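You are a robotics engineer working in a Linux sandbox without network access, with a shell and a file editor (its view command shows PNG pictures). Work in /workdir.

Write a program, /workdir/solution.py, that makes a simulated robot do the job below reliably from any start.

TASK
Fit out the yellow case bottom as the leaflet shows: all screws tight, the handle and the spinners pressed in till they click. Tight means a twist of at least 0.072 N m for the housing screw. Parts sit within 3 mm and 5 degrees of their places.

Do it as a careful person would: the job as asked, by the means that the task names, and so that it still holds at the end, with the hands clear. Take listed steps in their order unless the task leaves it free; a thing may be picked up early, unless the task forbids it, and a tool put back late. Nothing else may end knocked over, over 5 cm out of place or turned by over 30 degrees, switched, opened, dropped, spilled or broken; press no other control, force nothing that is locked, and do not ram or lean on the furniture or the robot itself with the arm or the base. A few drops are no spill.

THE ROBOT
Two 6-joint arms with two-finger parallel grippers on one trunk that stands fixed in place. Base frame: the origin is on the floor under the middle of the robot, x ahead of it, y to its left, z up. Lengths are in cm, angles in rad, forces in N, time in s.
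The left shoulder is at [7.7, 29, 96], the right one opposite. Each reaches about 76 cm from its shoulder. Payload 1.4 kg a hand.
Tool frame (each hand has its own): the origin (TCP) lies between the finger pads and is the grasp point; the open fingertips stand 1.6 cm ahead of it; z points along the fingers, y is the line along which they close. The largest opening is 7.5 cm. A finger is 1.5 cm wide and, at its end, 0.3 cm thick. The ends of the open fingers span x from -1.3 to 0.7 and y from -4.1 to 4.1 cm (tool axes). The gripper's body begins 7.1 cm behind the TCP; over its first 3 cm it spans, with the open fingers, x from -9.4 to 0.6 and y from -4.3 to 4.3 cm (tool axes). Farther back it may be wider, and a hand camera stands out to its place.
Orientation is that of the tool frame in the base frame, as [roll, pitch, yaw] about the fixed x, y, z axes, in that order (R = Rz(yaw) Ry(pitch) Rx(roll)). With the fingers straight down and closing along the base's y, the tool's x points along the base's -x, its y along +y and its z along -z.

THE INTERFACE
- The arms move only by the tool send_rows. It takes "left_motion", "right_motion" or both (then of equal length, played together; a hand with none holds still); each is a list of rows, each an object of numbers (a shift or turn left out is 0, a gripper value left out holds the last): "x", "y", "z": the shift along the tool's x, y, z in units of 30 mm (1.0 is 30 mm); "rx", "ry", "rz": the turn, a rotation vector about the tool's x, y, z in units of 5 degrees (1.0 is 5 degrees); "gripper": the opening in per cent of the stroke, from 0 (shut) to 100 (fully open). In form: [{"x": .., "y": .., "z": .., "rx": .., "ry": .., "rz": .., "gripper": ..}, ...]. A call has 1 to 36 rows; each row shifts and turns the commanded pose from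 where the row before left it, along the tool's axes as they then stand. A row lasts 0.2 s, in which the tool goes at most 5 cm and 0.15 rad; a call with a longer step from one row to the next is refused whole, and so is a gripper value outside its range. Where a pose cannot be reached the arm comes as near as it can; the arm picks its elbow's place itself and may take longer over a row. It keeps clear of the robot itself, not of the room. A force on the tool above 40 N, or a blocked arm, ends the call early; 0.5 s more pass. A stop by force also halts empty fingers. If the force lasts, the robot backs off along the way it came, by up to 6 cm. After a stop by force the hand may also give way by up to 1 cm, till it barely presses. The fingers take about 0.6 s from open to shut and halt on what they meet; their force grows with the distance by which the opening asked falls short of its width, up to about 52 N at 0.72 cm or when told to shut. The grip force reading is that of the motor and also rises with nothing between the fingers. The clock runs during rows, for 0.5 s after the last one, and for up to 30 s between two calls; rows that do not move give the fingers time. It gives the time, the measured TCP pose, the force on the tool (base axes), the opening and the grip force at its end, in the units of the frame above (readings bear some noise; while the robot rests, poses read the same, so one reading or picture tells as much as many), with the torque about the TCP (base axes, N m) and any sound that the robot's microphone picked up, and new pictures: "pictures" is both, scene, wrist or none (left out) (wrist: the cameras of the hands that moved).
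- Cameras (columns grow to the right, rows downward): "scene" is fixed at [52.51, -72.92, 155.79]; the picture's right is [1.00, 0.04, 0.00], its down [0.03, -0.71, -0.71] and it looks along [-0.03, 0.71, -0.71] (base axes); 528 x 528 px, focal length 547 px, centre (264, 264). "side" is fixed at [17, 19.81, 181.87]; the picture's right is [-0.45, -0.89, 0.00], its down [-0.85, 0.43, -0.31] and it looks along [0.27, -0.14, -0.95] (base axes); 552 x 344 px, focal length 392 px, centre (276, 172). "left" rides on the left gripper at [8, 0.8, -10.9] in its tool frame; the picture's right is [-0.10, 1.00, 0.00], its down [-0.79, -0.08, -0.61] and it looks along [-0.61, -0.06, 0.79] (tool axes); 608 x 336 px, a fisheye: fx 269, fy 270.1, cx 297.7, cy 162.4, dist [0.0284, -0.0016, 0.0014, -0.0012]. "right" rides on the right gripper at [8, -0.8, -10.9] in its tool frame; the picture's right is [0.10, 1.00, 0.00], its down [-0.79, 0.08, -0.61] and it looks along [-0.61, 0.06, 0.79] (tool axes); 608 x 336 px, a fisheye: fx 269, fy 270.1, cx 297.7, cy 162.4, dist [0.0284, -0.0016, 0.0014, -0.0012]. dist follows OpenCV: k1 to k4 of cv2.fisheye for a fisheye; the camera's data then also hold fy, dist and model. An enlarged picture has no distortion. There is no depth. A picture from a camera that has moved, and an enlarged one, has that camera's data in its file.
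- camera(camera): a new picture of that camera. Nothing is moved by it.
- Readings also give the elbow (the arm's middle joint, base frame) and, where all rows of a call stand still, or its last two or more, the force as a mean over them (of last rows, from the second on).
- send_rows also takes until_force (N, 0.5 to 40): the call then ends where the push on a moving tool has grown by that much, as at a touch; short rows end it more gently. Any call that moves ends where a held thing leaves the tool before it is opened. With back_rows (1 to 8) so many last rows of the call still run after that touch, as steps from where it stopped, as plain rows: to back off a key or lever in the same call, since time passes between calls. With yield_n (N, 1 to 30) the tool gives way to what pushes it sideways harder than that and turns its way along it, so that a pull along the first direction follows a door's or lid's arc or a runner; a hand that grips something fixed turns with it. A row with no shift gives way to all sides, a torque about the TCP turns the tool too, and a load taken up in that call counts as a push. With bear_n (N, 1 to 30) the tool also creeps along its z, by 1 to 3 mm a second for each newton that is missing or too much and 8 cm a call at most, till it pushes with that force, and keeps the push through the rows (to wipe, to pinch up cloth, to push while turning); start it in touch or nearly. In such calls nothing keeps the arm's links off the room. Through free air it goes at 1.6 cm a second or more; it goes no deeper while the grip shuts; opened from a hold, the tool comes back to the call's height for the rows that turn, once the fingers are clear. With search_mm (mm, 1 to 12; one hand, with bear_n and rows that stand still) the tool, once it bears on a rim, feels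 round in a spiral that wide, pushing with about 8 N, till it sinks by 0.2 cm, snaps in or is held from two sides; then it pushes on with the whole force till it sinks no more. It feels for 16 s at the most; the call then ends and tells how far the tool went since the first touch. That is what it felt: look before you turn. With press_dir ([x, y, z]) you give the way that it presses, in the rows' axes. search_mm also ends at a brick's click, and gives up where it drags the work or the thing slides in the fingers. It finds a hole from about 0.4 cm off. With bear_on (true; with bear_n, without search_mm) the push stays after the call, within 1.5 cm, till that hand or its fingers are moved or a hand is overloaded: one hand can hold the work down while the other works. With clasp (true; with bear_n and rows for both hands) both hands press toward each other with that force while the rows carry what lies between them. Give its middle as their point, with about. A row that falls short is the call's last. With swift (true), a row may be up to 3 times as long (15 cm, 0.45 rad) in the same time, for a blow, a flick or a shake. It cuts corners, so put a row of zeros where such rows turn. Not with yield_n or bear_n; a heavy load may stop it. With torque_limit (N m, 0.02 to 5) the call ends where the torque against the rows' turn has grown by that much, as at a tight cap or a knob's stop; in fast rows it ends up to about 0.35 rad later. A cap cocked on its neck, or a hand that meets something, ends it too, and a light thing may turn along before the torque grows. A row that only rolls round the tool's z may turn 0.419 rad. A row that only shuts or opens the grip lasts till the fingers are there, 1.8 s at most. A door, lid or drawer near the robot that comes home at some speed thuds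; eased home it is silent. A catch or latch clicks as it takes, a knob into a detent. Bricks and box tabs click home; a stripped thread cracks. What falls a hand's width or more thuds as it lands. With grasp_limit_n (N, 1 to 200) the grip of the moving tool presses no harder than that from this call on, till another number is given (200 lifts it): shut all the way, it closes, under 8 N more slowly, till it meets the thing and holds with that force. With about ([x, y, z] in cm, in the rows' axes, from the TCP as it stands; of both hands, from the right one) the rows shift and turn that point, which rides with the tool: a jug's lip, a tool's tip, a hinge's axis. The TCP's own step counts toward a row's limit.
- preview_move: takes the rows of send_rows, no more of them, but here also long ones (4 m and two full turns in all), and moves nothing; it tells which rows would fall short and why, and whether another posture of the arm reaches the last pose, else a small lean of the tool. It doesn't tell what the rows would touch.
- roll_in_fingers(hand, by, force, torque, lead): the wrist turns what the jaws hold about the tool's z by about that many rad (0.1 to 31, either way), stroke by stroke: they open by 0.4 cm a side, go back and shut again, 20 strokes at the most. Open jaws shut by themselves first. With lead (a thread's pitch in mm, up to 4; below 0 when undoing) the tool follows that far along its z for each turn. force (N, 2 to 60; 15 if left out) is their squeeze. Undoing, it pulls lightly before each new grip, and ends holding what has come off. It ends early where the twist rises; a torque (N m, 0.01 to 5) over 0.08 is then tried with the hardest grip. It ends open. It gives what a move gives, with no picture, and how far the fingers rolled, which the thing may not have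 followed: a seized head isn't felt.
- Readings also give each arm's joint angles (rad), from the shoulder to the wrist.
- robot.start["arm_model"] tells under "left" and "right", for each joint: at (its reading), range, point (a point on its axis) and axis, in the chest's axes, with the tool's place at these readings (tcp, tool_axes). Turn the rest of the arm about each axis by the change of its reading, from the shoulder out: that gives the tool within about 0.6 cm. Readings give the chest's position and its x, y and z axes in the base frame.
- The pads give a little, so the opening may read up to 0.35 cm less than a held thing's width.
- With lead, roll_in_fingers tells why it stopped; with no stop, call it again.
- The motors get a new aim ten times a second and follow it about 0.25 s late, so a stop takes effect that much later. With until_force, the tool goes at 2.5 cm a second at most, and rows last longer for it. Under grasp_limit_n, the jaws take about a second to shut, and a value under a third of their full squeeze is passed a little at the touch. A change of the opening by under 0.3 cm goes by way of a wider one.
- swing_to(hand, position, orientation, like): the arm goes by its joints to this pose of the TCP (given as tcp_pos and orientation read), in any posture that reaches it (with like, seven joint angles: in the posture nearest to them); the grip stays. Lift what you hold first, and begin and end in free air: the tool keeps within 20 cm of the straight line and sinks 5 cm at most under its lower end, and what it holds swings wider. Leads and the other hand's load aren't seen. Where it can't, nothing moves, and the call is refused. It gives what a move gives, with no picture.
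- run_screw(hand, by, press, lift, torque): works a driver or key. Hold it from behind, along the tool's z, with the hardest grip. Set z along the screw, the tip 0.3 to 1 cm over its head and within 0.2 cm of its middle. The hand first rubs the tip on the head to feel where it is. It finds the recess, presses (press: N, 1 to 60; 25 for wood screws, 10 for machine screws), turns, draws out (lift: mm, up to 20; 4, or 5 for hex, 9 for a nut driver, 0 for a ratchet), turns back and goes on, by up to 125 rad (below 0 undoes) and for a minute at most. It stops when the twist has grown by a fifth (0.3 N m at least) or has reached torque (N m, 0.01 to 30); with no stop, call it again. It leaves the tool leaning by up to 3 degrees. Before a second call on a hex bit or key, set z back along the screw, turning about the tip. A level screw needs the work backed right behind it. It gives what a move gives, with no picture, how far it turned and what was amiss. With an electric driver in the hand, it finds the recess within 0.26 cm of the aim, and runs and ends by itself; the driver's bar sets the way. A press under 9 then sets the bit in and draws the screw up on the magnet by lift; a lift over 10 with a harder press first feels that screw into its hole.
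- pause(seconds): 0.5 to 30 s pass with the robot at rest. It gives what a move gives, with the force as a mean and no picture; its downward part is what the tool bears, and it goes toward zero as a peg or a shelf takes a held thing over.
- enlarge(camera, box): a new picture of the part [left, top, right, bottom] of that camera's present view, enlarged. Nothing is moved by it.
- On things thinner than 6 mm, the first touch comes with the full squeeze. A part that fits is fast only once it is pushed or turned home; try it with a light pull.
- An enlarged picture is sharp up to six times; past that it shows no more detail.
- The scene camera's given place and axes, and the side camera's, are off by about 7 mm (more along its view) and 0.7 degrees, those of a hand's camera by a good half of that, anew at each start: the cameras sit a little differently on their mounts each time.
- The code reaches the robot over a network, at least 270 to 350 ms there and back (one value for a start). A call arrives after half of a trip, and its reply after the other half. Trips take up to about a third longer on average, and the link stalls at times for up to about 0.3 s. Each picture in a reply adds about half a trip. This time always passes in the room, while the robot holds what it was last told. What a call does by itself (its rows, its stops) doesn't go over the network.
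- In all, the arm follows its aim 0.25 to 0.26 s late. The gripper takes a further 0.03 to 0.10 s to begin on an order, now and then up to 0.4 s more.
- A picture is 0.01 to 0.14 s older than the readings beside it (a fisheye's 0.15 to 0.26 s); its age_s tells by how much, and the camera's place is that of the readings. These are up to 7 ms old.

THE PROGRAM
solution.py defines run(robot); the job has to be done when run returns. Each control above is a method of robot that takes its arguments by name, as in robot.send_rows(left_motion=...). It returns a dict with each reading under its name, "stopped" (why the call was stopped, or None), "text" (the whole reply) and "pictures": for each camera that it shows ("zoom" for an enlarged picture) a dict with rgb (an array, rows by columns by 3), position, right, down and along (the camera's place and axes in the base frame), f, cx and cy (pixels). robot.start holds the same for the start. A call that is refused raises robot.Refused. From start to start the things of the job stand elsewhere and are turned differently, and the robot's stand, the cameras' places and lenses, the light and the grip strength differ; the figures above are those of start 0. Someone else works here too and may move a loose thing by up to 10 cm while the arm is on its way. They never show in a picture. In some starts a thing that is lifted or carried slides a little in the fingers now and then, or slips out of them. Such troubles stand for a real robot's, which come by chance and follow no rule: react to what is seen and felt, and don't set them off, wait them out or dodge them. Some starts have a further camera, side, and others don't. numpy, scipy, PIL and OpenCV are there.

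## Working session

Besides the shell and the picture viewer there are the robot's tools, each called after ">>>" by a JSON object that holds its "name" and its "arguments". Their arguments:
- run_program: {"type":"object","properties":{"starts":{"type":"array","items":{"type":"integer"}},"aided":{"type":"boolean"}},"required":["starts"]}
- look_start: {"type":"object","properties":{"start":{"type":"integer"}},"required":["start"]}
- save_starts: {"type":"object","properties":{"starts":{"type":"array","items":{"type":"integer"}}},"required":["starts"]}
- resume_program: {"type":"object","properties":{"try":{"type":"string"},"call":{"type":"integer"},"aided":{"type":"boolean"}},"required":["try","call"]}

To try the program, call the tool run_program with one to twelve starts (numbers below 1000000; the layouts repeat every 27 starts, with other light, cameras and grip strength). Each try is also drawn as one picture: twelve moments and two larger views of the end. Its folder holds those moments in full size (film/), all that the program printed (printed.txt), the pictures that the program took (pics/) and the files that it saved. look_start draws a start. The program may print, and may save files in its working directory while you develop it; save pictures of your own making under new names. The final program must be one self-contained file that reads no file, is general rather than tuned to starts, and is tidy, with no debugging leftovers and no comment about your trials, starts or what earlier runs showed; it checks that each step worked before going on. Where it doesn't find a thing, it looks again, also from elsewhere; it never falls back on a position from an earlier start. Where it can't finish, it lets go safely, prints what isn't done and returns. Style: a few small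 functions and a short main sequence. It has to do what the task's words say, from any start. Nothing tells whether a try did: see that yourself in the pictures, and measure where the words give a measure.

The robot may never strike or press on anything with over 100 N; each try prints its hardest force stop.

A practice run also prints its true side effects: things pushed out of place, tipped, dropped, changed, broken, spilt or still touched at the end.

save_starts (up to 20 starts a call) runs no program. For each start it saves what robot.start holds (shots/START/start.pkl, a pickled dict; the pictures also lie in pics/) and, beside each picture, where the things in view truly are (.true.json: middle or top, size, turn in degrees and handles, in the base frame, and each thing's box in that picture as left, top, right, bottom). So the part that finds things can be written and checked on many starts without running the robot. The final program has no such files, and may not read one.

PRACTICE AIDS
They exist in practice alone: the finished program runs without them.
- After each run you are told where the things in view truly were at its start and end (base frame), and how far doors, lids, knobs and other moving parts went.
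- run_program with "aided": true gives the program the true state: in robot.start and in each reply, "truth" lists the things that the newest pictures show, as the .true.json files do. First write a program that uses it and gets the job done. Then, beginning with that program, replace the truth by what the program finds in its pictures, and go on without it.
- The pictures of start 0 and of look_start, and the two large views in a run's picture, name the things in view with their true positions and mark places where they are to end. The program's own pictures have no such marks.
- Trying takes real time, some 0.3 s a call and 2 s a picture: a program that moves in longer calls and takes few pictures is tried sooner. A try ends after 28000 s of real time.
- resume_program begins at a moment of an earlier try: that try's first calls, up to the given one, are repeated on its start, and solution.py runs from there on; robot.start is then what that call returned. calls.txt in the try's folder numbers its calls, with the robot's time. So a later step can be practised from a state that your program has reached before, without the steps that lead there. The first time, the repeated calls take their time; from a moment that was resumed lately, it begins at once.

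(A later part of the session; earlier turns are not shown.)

```bash
cd /workdir && ls && wc -l src/*.py
```

```text
__pycache__
ba1.py
cal0.pkl
dev.py
e1.py
e10.py
e11.py
e12.py
e13.py
e14.py
e15.py
e16.py
e17.py
e18.py
e2.py
e3.py
e4.py
e5.py
e6.py
e7.py
e8.py
e9.py
fake.py
geo.py
kin.py
lib0.py
mk.sh
models0.py
mont.py
off.py
pics
plot.py
runs
shots
solution.py
src
src_v1
start0
t1.py
t10.py
t11.py
t12.py
t13.py
t14.py
t15.py
t16.py
t17.py
t18.py
t19.py
t2.py
t20.py
t21.py
t22.py
t23.py
t24.py
t25.py
t26.py
t27.py
t28.py
t29.py
t3.py
t30.py
t31.py
t4.py
t5.py
t6.py
t7.py
t8.py
t9.py
tools_leaf.py
xdraw.py
xh.py
   73 src/a_head.py
  133 src/b_shapes.py
  242 src/c_vision.py
  197 src/d_arm.py
  234 src/e_bench.py
  100 src/f_plan.py
  127 src/g_act.py
 1106 total
```

```bash
cd /workdir && cat src/a_head.py src/b_shapes.py src/c_vision.py
```

```text
import cv2
import numpy as np
from scipy.optimize import least_squares
from scipy.spatial import ConvexHull
from scipy.spatial.transform import Rotation

DEG = np.pi / 180
UP = np.array([0.0, 0.0, 1.0])


# ---------------------------------------------------------------- poses (4 x 4 matrices, cm)

def pose(shift=(0, 0, 0), turn=(0, 0, 0)):
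    T = np.eye(4)
    T[:3, :3] = Rotation.from_rotvec(turn).as_matrix()
    T[:3, 3] = shift
    return T


def frame(axes, origin):
    return pose(origin, Rotation.from_matrix(axes).as_rotvec())


def hand(position, heading, tilt):
    """Tool pose with the fingers down, leaning forward by tilt in the direction of heading."""
    return pose(position, heading * UP) @ pose(turn=(0, np.pi - tilt, 0))


def flat(x=0.0, y=0.0, z=0.0, yaw=0.0):
    return pose((x, y, z), yaw * UP)


def inv(T):
    return np.linalg.inv(T)


def apply(T, points):
    return np.asarray(points, float) @ T[:3, :3].T + T[:3, 3]


def yaw_of(T):
    return np.arctan2(T[1, 0], T[0, 0])


def wrap(angle):
    return (angle + np.pi) % (2 * np.pi) - np.pi


def unit(v):
    return v / (np.linalg.norm(v, axis=-1, keepdims=True) + 1e-12)


def gap(A, B):
    """Shift and turn, in base axes, that take pose A to pose B."""
    return np.r_[B[:3, 3] - A[:3, 3], Rotation.from_matrix(B[:3, :3] @ A[:3, :3].T).as_rotvec()]


def nudged(T, step):
    """Pose T shifted and turned about its own origin, in base axes."""
    out = pose(turn=step[3:]) @ T
    out[:3, 3] = T[:3, 3] + step[:3]
    return out




def raised(T, height):
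    return flat(z=height) @ T


def between(A, B, count):
    """So many poses on the straight way from A to B, the last being B."""
    return np.array([nudged(A, gap(A, B) * (k + 1) / count) for k in range(count)])
# ---------------------------------------------------------------- shapes of the things

DARK, YELLOW, BLUE, LIGHT, WOOD, HUB, STEEL, BLACK = range(8)


class Shape:
    """A union of convex solids, each given as (corner points, tone), with points along its edges."""

    def __init__(self, solids, spacing=0.3):
        self.solids, self.spacing, self.hulls, rows = solids, spacing, [], []
        self.boxes = np.array([(points.min(axis=0), points.max(axis=0)) for points, _ in solids])
        self.low, self.high = self.boxes[:, 0].min(axis=0), self.boxes[:, 1].max(axis=0)
        for points, tone in solids:
            hull = ConvexHull(points)
            middle = (hull.min_bound + hull.max_bound) / 2
            self.hulls.append((np.unique(hull.equations.round(6), axis=0), tone, middle,
                               np.linalg.norm(hull.points - middle, axis=1).max()))
            for i, k in np.argwhere(hull.neighbors > np.arange(len(hull.neighbors))[:, None]):
                n1, n2 = hull.equations[[i, hull.neighbors[i, k]], :3]
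                a, b = hull.points[np.delete(hull.simplices[i], k)]
                length = np.linalg.norm(b - a)
                if n1 @ n2 < 0.9999 and length > 0.03:
                    count = int(np.ceil(length / spacing))
                    rows += [np.r_[a + (b - a) * (j + 0.5) / count, (b - a) / length, n1, n2] for j in range(count)]
        self.points, self.tangents, self.normals1, self.normals2 = np.split(np.array(rows), 4, axis=1)

    def cast(self, eye, rays):
        """Distance, tone and face normal of the first hit of each ray, all in the shape's axes."""
        depth, tones, faces = np.full(len(rays), np.inf), np.full(len(rays), BLUE), np.zeros((len(rays), 3))
        for planes, tone, middle, radius in self.hulls:
            near = np.flatnonzero((middle - eye) @ (middle - eye) - (rays @ (middle - eye)) ** 2 < radius ** 2)
            slope = rays[near] @ planes[:, :3].T + 1e-12
            reach = -(planes[:, :3] @ eye + planes[:, 3]) / slope
            entry = np.where(slope < 0, reach, -np.inf)
            first = entry.max(axis=1)
            hit = (first > 0) & (first < np.where(slope > 0, reach, np.inf).min(axis=1)) & (first < depth[near])
            depth[near[hit]], tones[near[hit]] = first[hit], tone
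            faces[near[hit]] = planes[entry[hit].argmax(axis=1), :3]
        return depth, tones, faces


def box(xs, ys, zs):
    return np.array([(x, y, z) for x in xs for y in ys for z in zs], float)


def lathe(profile, x=0.0, y=0.0, sides=20):
    """Points of a body turned about the vertical through (x, y); the profile lists (radius, z)."""
    angles = np.arange(sides) * 2 * np.pi / sides
    return np.array([(x + r * np.cos(a), y + r * np.sin(a), z) for r, z in profile for a in angles])


def disc(radius, z, x=0.0, y=0.0, sides=20):
    return lathe([(radius, z - 0.02), (radius, z + 0.004)], x, y, sides)


def rounded(xs, ys, zs, radius):
    """Points of a box with rounded edges."""
    core = box(*[(low + radius, high - radius) for low, high in (xs, ys, zs)])
    return (core[:, None] + radius * unit(box(*[(-1, 0, 1)] * 3))).reshape(-1, 3)


def moved(solids, T):
    return [(apply(T, points), tone) for points, tone in solids]


def joined(shapes):
    """One shape out of several, each given with its pose."""
    return Shape([solid for shape, T in shapes for solid in moved(shape.solids, T)], min(shape.spacing for shape, _ in shapes))


DECK, POCKET_FLOOR, FLANGE, BLOCK, HOLE_X, BORE_X = 4.0, 4.8, 0.47, 2.2, -2.4, 1.45
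POCKETS = [flat(end * 11.8, side * 6.2, POCKET_FLOOR, np.pi * (end < 0)) for end in (1, -1) for side in (1, -1)]


def case_solids():
    arc = np.linspace(0, np.pi / 2, 6)
    profile = [(2.0, 0.0)] + [(1.3 + 0.7 * np.cos(a), DECK - 0.7 + 0.7 * np.sin(a)) for a in arc]
    corner = np.array([(15 + r * np.cos(a), 8.5 + r * np.sin(a), z) for r, z in profile for a in arc])
    solids = [(np.concatenate([corner * signs for signs in box((-1, 1), (-1, 1), (1,))]), YELLOW),
              (box((-15, 15), (-10.505, 10.505), (0, 1.1)), DARK), (box((-17.005, 17.005), (-8.5, 8.5), (0, 1.1)), DARK)]
    solids += [(lathe([(0.4, DECK), (0.4, 4.8), (0.3, 4.9)], x, 0, 12), DARK) for x in (-5, 5)]
    wall = [(0.45, 0), (0.45, 0.4), (0.2, 0.4), (0.06, 0.2), (0.06, 0)]
    pocket = [(box((-4.15, 4.15), (-3.25, 3.25), (DECK - POCKET_FLOOR, 0)), YELLOW), (disc(0.27, 0, HOLE_X, 0, 12), DARK)]
    for k in (-1, 1):
        pocket.append((np.array([(k * (3.7 + out), y, z) for out, z in wall for y in (-3.25, 3.25)]), YELLOW))
        pocket.append((np.array([(x, k * (2.8 + out), z) for out, z in wall for x in (-4.15, 4.15)]), YELLOW))
    return solids + [solid for T in POCKETS for solid in moved(pocket, T)]


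def spinner_solids():
    def turned(profile):
        return lathe(profile, sides=28)[:, [0, 2, 1]] + (1.6, 0, 3.6)
    solids = [(lathe([(1.4, 0), (1.4, 0.7)]), DARK), (lathe([(0.45, 0), (0.45, -1.8)], sides=12), STEEL),
              (np.vstack([turned([(1, -0.55), (1, 0.55)]), box((-0.8, 0.8), (-0.55, 0.55), (0.7,))]), DARK)]
    for k in (-1, 1):
        solids += [(turned([(2.3, k * 2.15), (2.44, k * 2.09), (2.5, k * 1.95), (2.5, k * 0.85), (2.44, k * 0.71), (2.3, k * 0.65)]), DARK),
                   (turned([(1.7, k * 2.13), (1.7, k * 2.154)]), HUB), (turned([(0.5, k * 2.13), (0.5, k * 2.158)]), DARK)]
    return solids


def finger_solids():
    """The finger on the tool's +y side, its inner face at y = 0."""
    def section(z, inner, front, back, inset=0.0):
        return [(x, y, z) for x, outer in ((0.6 - inset, front), (-0.78 - 0.72 * (1.6 - z) + inset, back)) for y in (inner, outer)]
    knee = section(-1.25, 0.1, 0.77, 0.6)
    tip = section(1.62, 0.12, 0.24, 0.24, 0.12) + section(1.5, 0.08, 0.3, 0.3) + section(0.85, 0, 0.1, 0.1)
    return [(np.array(tip + knee), DARK), (np.array(knee + section(-5.3, 0.32, 2.43, 1.9)), DARK)]


CASE, SPINNER = Shape(case_solids()), Shape(spinner_solids())
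HOUSING = Shape([(box((-3.7, -0.8), (-2.8, 2.8), (0, FLANGE)), DARK), (box((-0.8, 3.7), (-2.8, 2.8), (0, BLOCK)), DARK),
                 (disc(0.84, BLOCK, BORE_X), BLACK), (disc(0.66, FLANGE, HOLE_X, 0, 16), LIGHT),
                 (disc(0.3, FLANGE + 0.004, HOLE_X, 0, 12), DARK)], 0.2)
HANDLE = Shape([(rounded((-6.2, 6.2), (-1.2, 1.2), (2.3, 3.3), 0.37), DARK)]
               + [(box(xs, (-1.2, 1.2), (0, 2.4)), DARK) for xs in ((-6.2, -3.8), (3.8, 6.2))])
SCREW = Shape([(lathe([(0.45, 0), (0.45, 0.29), (0.36, 0.47)], sides=16), STEEL),
               (lathe([(0.25, 0), (0.25, -1.02), (0.16, -1.14)], sides=12), STEEL)], 0.06)
BUSH = Shape([(lathe([(1.3, 0), (1.3, 0.4)], sides=24), LIGHT), (lathe([(0.8, 0), (0.8, -1.2)]), LIGHT), (disc(0.56, 0.4), STEEL)], 0.15)
SCREW_RACK = Shape([(box((-7.8, 7.8), (-1.6, 1.6), (0, 1.2)), DARK)])
BUSH_RACK = Shape([(box((-7.8, 7.8), (-1.6, 1.6), (0, 1.2)), WOOD)])
SPINNER_RACK = Shape([(box((-6.2, 6.2), (-6.2, 6.2), (0, 2.2)), WOOD)])
DRIVER = Shape([(lathe(profile, sides=12)[:, [2, 0, 1]] + 1.55 * UP, tone) for profile, tone in (
    ([(0.8, -10.2), (1.45, -9.4), (1.6, -7.3)], YELLOW), ([(1.6, -7.3), (1.55, -3.5), (1.15, -1)], DARK),
    ([(1.15, -1), (1.3, 0.4), (0.9, 1.3)], YELLOW), ([(0.27, 1.3), (0.27, 10.2)], STEEL))])
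SCREW_SLOTS, BUSH_SLOTS = ([flat(x, 0, z) for x in (-6, -2, 2, 6)] for z in (1.55, 1.6))
SPINNER_SLOTS = [pose((x, y, 2.25), (0, 2 * DEG, 0)) for x in (-4.5, 4.5) for y in (-4.5, 4.5)]
FINGERS = [Shape([(points * (1, k, 1), tone) for points, tone in finger_solids()], 0.15) for k in (-1, 1)]
PALM = Shape([(box((-9.4, 0.6), (-6.4, 6.4), (-12, -5.3)), DARK)], 20)


def gripper(T, width):
    """The shapes of a gripper at tool pose T, with their poses."""
    return [(finger, T @ flat(y=k * width / 2)) for k, finger in zip((-1, 1), FINGERS)] + [(PALM, T)]
# ---------------------------------------------------------------- seeing

class View:
    """A picture with the pose of its camera, and the other things that may hide what is looked for."""

    def __init__(self, picture, camera, others=()):
        self.camera, self.eye, self.others = camera, camera[:3, 3], list(others)
        self.focal = np.array([picture["f"], picture.get("fy", picture["f"])])
        self.dist = picture.get("dist")
        self.centre = np.array([picture["cx"], picture["cy"]]) - 0.5
        self.rgb = cv2.GaussianBlur(picture["rgb"].astype(np.float32), (0, 0), 0.7)
        self.size = np.array(self.rgb.shape[1::-1])
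        self.tones = tone_maps(self.rgb)

    def project(self, points):
        v = (points - self.eye) @ self.camera[:3, :3]
        if self.dist is None:
            return self.centre + self.focal * v[..., :2] / np.maximum(v[..., 2:], 1e-3)
        side = np.linalg.norm(v[..., :2], axis=-1, keepdims=True) + 1e-9
        angle = np.arctan2(side, v[..., 2:])
        bend = np.polyval([*self.dist[::-1], 1], np.minimum(angle, 1.3) ** 2)
        return self.centre + self.focal * v[..., :2] / side * angle * bend

    def rays(self, pixels):
        v = (pixels - self.centre) / self.focal
        if self.dist is None:
            return unit(np.c_[v, np.ones(len(v))]) @ self.camera[:3, :3].T
        angle = radius = np.linalg.norm(v, axis=1) + 1e-9
        for _ in range(4):
            angle = radius / np.polyval([*self.dist[::-1], 1], angle ** 2)
        return np.c_[v * (np.sin(angle) / radius)[:, None], np.cos(angle)] @ self.camera[:3, :3].T

    def inside(self, pixels):
        ok = np.all((pixels > 3) & (pixels < self.size - 4), axis=-1)
        return ok if self.dist is None else ok & (np.linalg.norm(pixels - self.centre, axis=-1) < 0.47 * self.size[0])

    def cast(self, things, pixels):
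        """Distance, tone, face normal and number of the thing that each pixel should show."""
        rays, count = self.rays(pixels), len(pixels)
        depth, tones, faces, which = np.full(count, np.inf), np.full(count, BLUE), np.zeros((count, 3)), np.full(count, -1)
        for i, (shape, T) in enumerate(things):
            d, tone, face = shape.cast(apply(inv(T), self.eye), rays @ T[:3, :3])
            hit = d < depth
            depth[hit], tones[hit], faces[hit], which[hit] = d[hit], tone[hit], face[hit] @ T[:3, :3].T, i
        return depth, tones, faces, which

    def share_shown(self, shape, T):
        """How much of a shape lies in the picture and in front of the other things."""
        points = apply(T, shape.points[::max(1, len(shape.points) // 150)])
        pixels = self.project(points)
        return np.mean(self.inside(pixels) & (self.cast(self.others, pixels)[0] > np.linalg.norm(points - self.eye, axis=1) - 0.3))


def camera_pose(picture):
    return frame(np.transpose([picture["right"], picture["down"], picture["along"]]), picture["position"])


def sample(image, pixels):
    rows = np.asarray(pixels, np.float32).reshape(-1, pixels.shape[-2], 2)
    values = cv2.remap(image, rows, None, cv2.INTER_LINEAR, borderMode=cv2.BORDER_REPLICATE)
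    return values.reshape(pixels.shape[:-1] + image.shape[2:])


LOOKS = np.array([(1, 0, 0, 0), (0, 1, 0, 0), (0, 0, 1, 0), (0, 0, 0, 1), (0.2, 0.2, 0, 0.6), (0.3, 0, 0.1, 0.6),
                  (0.5, 0, 0, 0.5), (1, 0, 0, 0)])
LEVELS = np.array([1, 3, 3, 4, 3, 3, np.nan, 0])


def tone_maps(rgb):
    """How well each pixel agrees, from 0 to 1, with DARK, YELLOW, BLUE and LIGHT."""
    def ramp(value, low, high):
        return np.clip((value - low) / (high - low), 0, 1)
    value = rgb.max(axis=2)
    bright = value / max(np.percentile(value[::4, ::4], 85), 90)
    warm = (rgb[..., 0] - rgb[..., 2]) / (rgb.sum(axis=2) + 40)
    dark = ramp(bright + 0.8 * np.maximum(warm, -0.5 * warm), 0.6, 0.42)
    yellow, blue = ramp(warm, 0.08, 0.2) * (1 - dark), ramp(-warm, 0.12, 0.22) * (1 - dark)
    return np.dstack([dark, yellow, blue, 1 - dark - yellow - blue]).astype(np.float32)


class Outline:
    """The edge points of a shape that a view should show, and the tones on their two sides."""

    def __init__(self, view, shape, T, limit=900):
        points = apply(T, shape.points)
        toward = view.eye - points
        face1, face2 = (np.sum(n @ T[:3, :3].T * toward, axis=1) > 0 for n in (shape.normals1, shape.normals2))
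        sharp = np.sum(shape.normals1 * shape.normals2, axis=1) < 0.75
        pixels = view.project(points)
        keep = np.flatnonzero(((face1 != face2) | (face1 & sharp)) & view.inside(pixels))
        points, pixels, distance = points[keep], pixels[keep], np.linalg.norm(toward[keep], axis=1)
        across = unit(view.project(points + 0.01 * shape.tangents[keep] @ T[:3, :3].T) - pixels)[:, ::-1] * (1, -1)
        things = [(shape, T)] + view.others
        found = view.cast(things, np.concatenate([pixels - across, pixels + across]))
        depth, tones, faces, which = (np.array(np.split(a, 2)) for a in found)
        slack = 0.05 + 5 * distance / view.focal[0]
        seen = (depth.max(axis=0) > distance - slack) & (depth.min(axis=0) > distance - 0.4 - 2 * slack)
        seen &= np.any((which == 0) & (depth < distance + slack), axis=0)
        seen &= (tones[0] != tones[1]) | (np.sum(faces[0] * faces[1], axis=1) < 0.8) | (np.ptp(np.minimum(depth, 999), axis=0) > 3 * slack)
        index = np.flatnonzero(seen)
        index = index[np.linspace(0, len(index) - 1, min(limit, len(index))).astype(int)]
        self.view, self.points, self.across, self.tones = view, shape.points[keep][index], across[index], tones[:, index]

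    def motion(self, T):
        """Pixels of the points at pose T, and their rates of change with the six parts of a nudge."""
        pixels = self.view.project(apply(T, self.points))
        moved = [self.view.project(apply(nudged(T, 1e-4 * step), self.points)) for step in np.eye(6)]
        return pixels, (np.array(moved) - pixels) * 1e4

    def agreement(self, pixels, width):
        """How well the tones on both sides of the points agree with the picture, for many sets of pixels."""
        marked = np.flatnonzero(self.tones[0] != self.tones[1])
        pixels, across = pixels[..., marked, :], self.across[marked]
        signs = (LOOKS[self.tones[1, marked]] - LOOKS[self.tones[0, marked]]) / 2
        maps = cv2.GaussianBlur(self.view.tones, (0, 0), width / 2)
        step = sample(maps, pixels + width * across) - sample(maps, pixels - width * across)
        return np.sum(step * signs, axis=(-1, -2)) / max(len(marked), 1)

    def offsets(self, pixels, reach):
        """For each point, how far off the best edge of the picture lies and how clear that edge is."""
        steps = np.arange(-reach - 1.5, reach + 1.6, 0.5)
        along = self.across[:, None, ::-1] * (1, -1)
        line = pixels[:, None] + steps[:, None] * self.across[:, None]
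        profile = sum(sample(self.view.rgb, line + k * along) for k in (-1, 0, 1)) / 3
        slope = profile[:, 4:] - profile[:, :-4]
        size = np.linalg.norm(slope, axis=2)
        lighter = np.nan_to_num(LEVELS[self.tones[1]] - LEVELS[self.tones[0]]) * (self.tones.min(axis=0) != BLUE)
        warmer = (1.0 * (self.tones[1] == YELLOW) - (self.tones[0] == YELLOW))
        wrong = np.where((warmer != 0)[:, None], warmer[:, None] * (slope[..., 0] - slope[..., 2]), lighter[:, None] * slope.sum(axis=2)) < 0
        contrast = size / (np.linalg.norm(profile[:, 2:-2], axis=2) + 30)
        typical = np.where(self.tones[0] != self.tones[1], 0.35, 0.08)[:, None]
        peak = (size[:, 1:-1] >= size[:, :-2]) & (size[:, 1:-1] > size[:, 2:]) & ~wrong[:, 1:-1]
        clear = peak * (contrast ** 2 / (contrast ** 2 + typical ** 2))[:, 1:-1]
        best = np.argmax(clear * np.exp(-0.7 * (steps[3:-3] / reach) ** 2), axis=1)
        rows = np.arange(len(best))
        before, at, after = (size[rows, best + k] for k in range(3))
        shift = np.clip(0.25 * (after - before) / np.maximum(2 * at - before - after, 1e-6), -0.25, 0.25)
        return steps[3:-3][best] + shift, clear[rows, best]


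def rough_fit(outline, T, spread):
    """Search the poses within the given spread of T for the one whose tones agree best with the picture."""
    pixels, rates = outline.motion(T)
    draws = np.random.default_rng(0).standard_normal((600, 6))
    best, root = np.zeros(6), np.eye(6)
    rates = (spread.T @ rates.reshape(6, -1))
    for _ in range(7):
        trials = best + draws @ root.T
        moves = (trials @ rates).reshape(len(trials), -1, 2)
        width = np.clip(0.35 * np.median(moves.std(axis=0)), 1.5, 10)
        score = outline.agreement(pixels + moves, width) - 0.003 * np.sum(trials ** 2, axis=1)
        elite = trials[np.argsort(-score)[:25]]
        best, root = elite.mean(axis=0), np.linalg.cholesky(1.3 * np.cov(elite.T) + 0.1 * root @ root.T)
    return nudged(T, spread @ best)


def fine_fit(outlines, T, prior, spread, reaches):
    """Pull the outlines onto the pictures' edges. Gives the pose, the share of points that match, and the covariance."""
    stiff = np.linalg.inv(spread @ spread.T)
    for reach in reaches:
        rows, offsets, clears = [], [], []
        for outline in outlines:
            pixels, rates = outline.motion(T)
            offset, clear = outline.offsets(pixels, reach)
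            rows.append(np.sum(rates * outline.across, axis=2).T)
            offsets.append(offset)
            clears.append(clear)
        A, b, clear, step = np.concatenate(rows), np.concatenate(offsets), np.concatenate(clears), np.zeros(6)
        for scale in (1.0, 0.6, 0.4, 0.3):
            weight = 0.5 * clear / (1 + ((b - A @ step) / (scale * reach)) ** 2) ** 2
            H = stiff + A.T @ (weight[:, None] * A)
            step = np.linalg.solve(H, stiff @ gap(T, prior) + A.T @ (weight * b))
        T = nudged(T, step)
    counts = np.concatenate([np.where(outline.tones[0] != outline.tones[1], 1, 0.3) for outline in outlines])
    return T, np.average((clear > 0.3) & (np.abs(b - A @ step) < 1.2), weights=counts), np.linalg.inv(H)


def fit(views, shape, prior, spread, start=None, first="rough"):
    """Pose of a shape near the prior pose; spread maps six unit deviations to a nudge."""
    T = prior if start is None else start
    for stage in (first, (5, 4, 3), (2.5, 2, 2, 2)):
        outlines = [o for o in (Outline(v, shape, T, 300 if stage is first else 900) for v in views) if len(o.points) > 12]
        if not outlines:
            return prior, 0.0, spread @ spread.T
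        if stage == "rough":
            T = rough_fit(outlines[0], T, spread)
        else:
            T, match, covariance = fine_fit(outlines, T, prior, spread, stage)
    return T, match, covariance


def best_fit(views, shape, prior, spread, enough=0.8, tries=6):
    """Like fit, but from further first guesses for as long as the outline matches poorly."""
    best, draws = fit(views, shape, prior, spread), np.random.default_rng(1)
    for k in range(tries):
        if best[1] < enough:
            vague = spread @ np.linalg.eigh(inv(spread) @ best[2] @ inv(spread).T)[1][:, -1]
            start, first = [(prior, (16, 12, 9, 7)), (nudged(best[0], 0.7 * vague), (12, 9, 7)), (nudged(best[0], -0.7 * vague), (12, 9, 7)),
                            (nudged(prior, spread @ draws.standard_normal(6) * 0.7), "rough")][min(k, 3)]
            best = max(best, fit(views, shape, prior, spread, start, first), key=lambda found: found[1])
    return best


def loose(shift, turn, rise=None, lean=None):
    """Spread of a pose: level shift, turn about the vertical, and, if they differ, height and lean."""
    rise, lean = shift if rise is None else rise, turn if lean is None else lean
    return np.diag([shift, shift, rise, lean * DEG, lean * DEG, turn * DEG])


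def seen_from(eye, T, shift, turn):
    """Spread of a pose that comes from the camera itself being off."""
    spread = loose(shift, turn)
    spread[:3, 3:] = turn * DEG * np.cross(np.eye(3), T[:3, 3] - eye).T
    return spread


def scan(view, shape, rest, middle, radius, count):
    """Likely poses of a shape that lies like the pose rest, but anywhere round middle and at any heading."""
    corners = apply(rest, box(*zip(shape.low, shape.high)))
    low, high = corners.min(axis=0), corners.max(axis=0)
    margin = 0.5 + 0.06 * (high - low).max()
    grid = box(*[np.linspace(low[k] - margin, high[k] + margin, 13) for k in (0, 1)], (high[2] + 1,))
    eye = rest[:3, 3] + 1000 * UP
    depth, tones, _ = shape.cast(apply(inv(rest), eye), unit(grid - eye) @ rest[:3, :3])
    on = np.isfinite(depth)
    points = np.c_[grid[:, :2], np.where(on, eye[2] - depth, low[2])] - rest[:3, 3]
    weights = np.where(on[:, None], LOOKS[tones] / on.sum(), (1 - LOOKS[tones[on]].mean(axis=0)) / (~on).sum())
    step = margin / 1.5
    spots = box(*[np.arange(c - radius, c + radius, step) for c in middle[:2]], (rest[2, 3],))
    pixels = view.project(spots + (high[2] - rest[2, 3]) / 2 * UP)
    keep = view.inside(pixels) & (sample(view.tones, pixels[None])[0, :, BLUE] < 0.6) & (view.cast(view.others, pixels)[3] < 0)
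    spots, yaws, maps = spots[keep], np.arange(0, 360, 12) * DEG, cv2.GaussianBlur(view.tones, (0, 0), 1.5)
    if not len(spots):
        return []
    scores = np.array([np.sum(sample(maps, view.project(spots[:, None] + apply(flat(yaw=yaw), points))) * weights, axis=(1, 2))
                       for yaw in yaws])
    found = []
    while len(found) < count and scores.max() > 1.2:
        k, i = np.unravel_index(scores.argmax(), scores.shape)
        found.append(nudged(rest, np.r_[spots[i] - rest[:3, 3], yaws[k] * UP]))
        scores[np.ix_(np.abs(wrap(yaws - yaws[k])) < 0.7, np.linalg.norm(spots - spots[i], axis=1) < 3 * margin)] = 0
    return found
```

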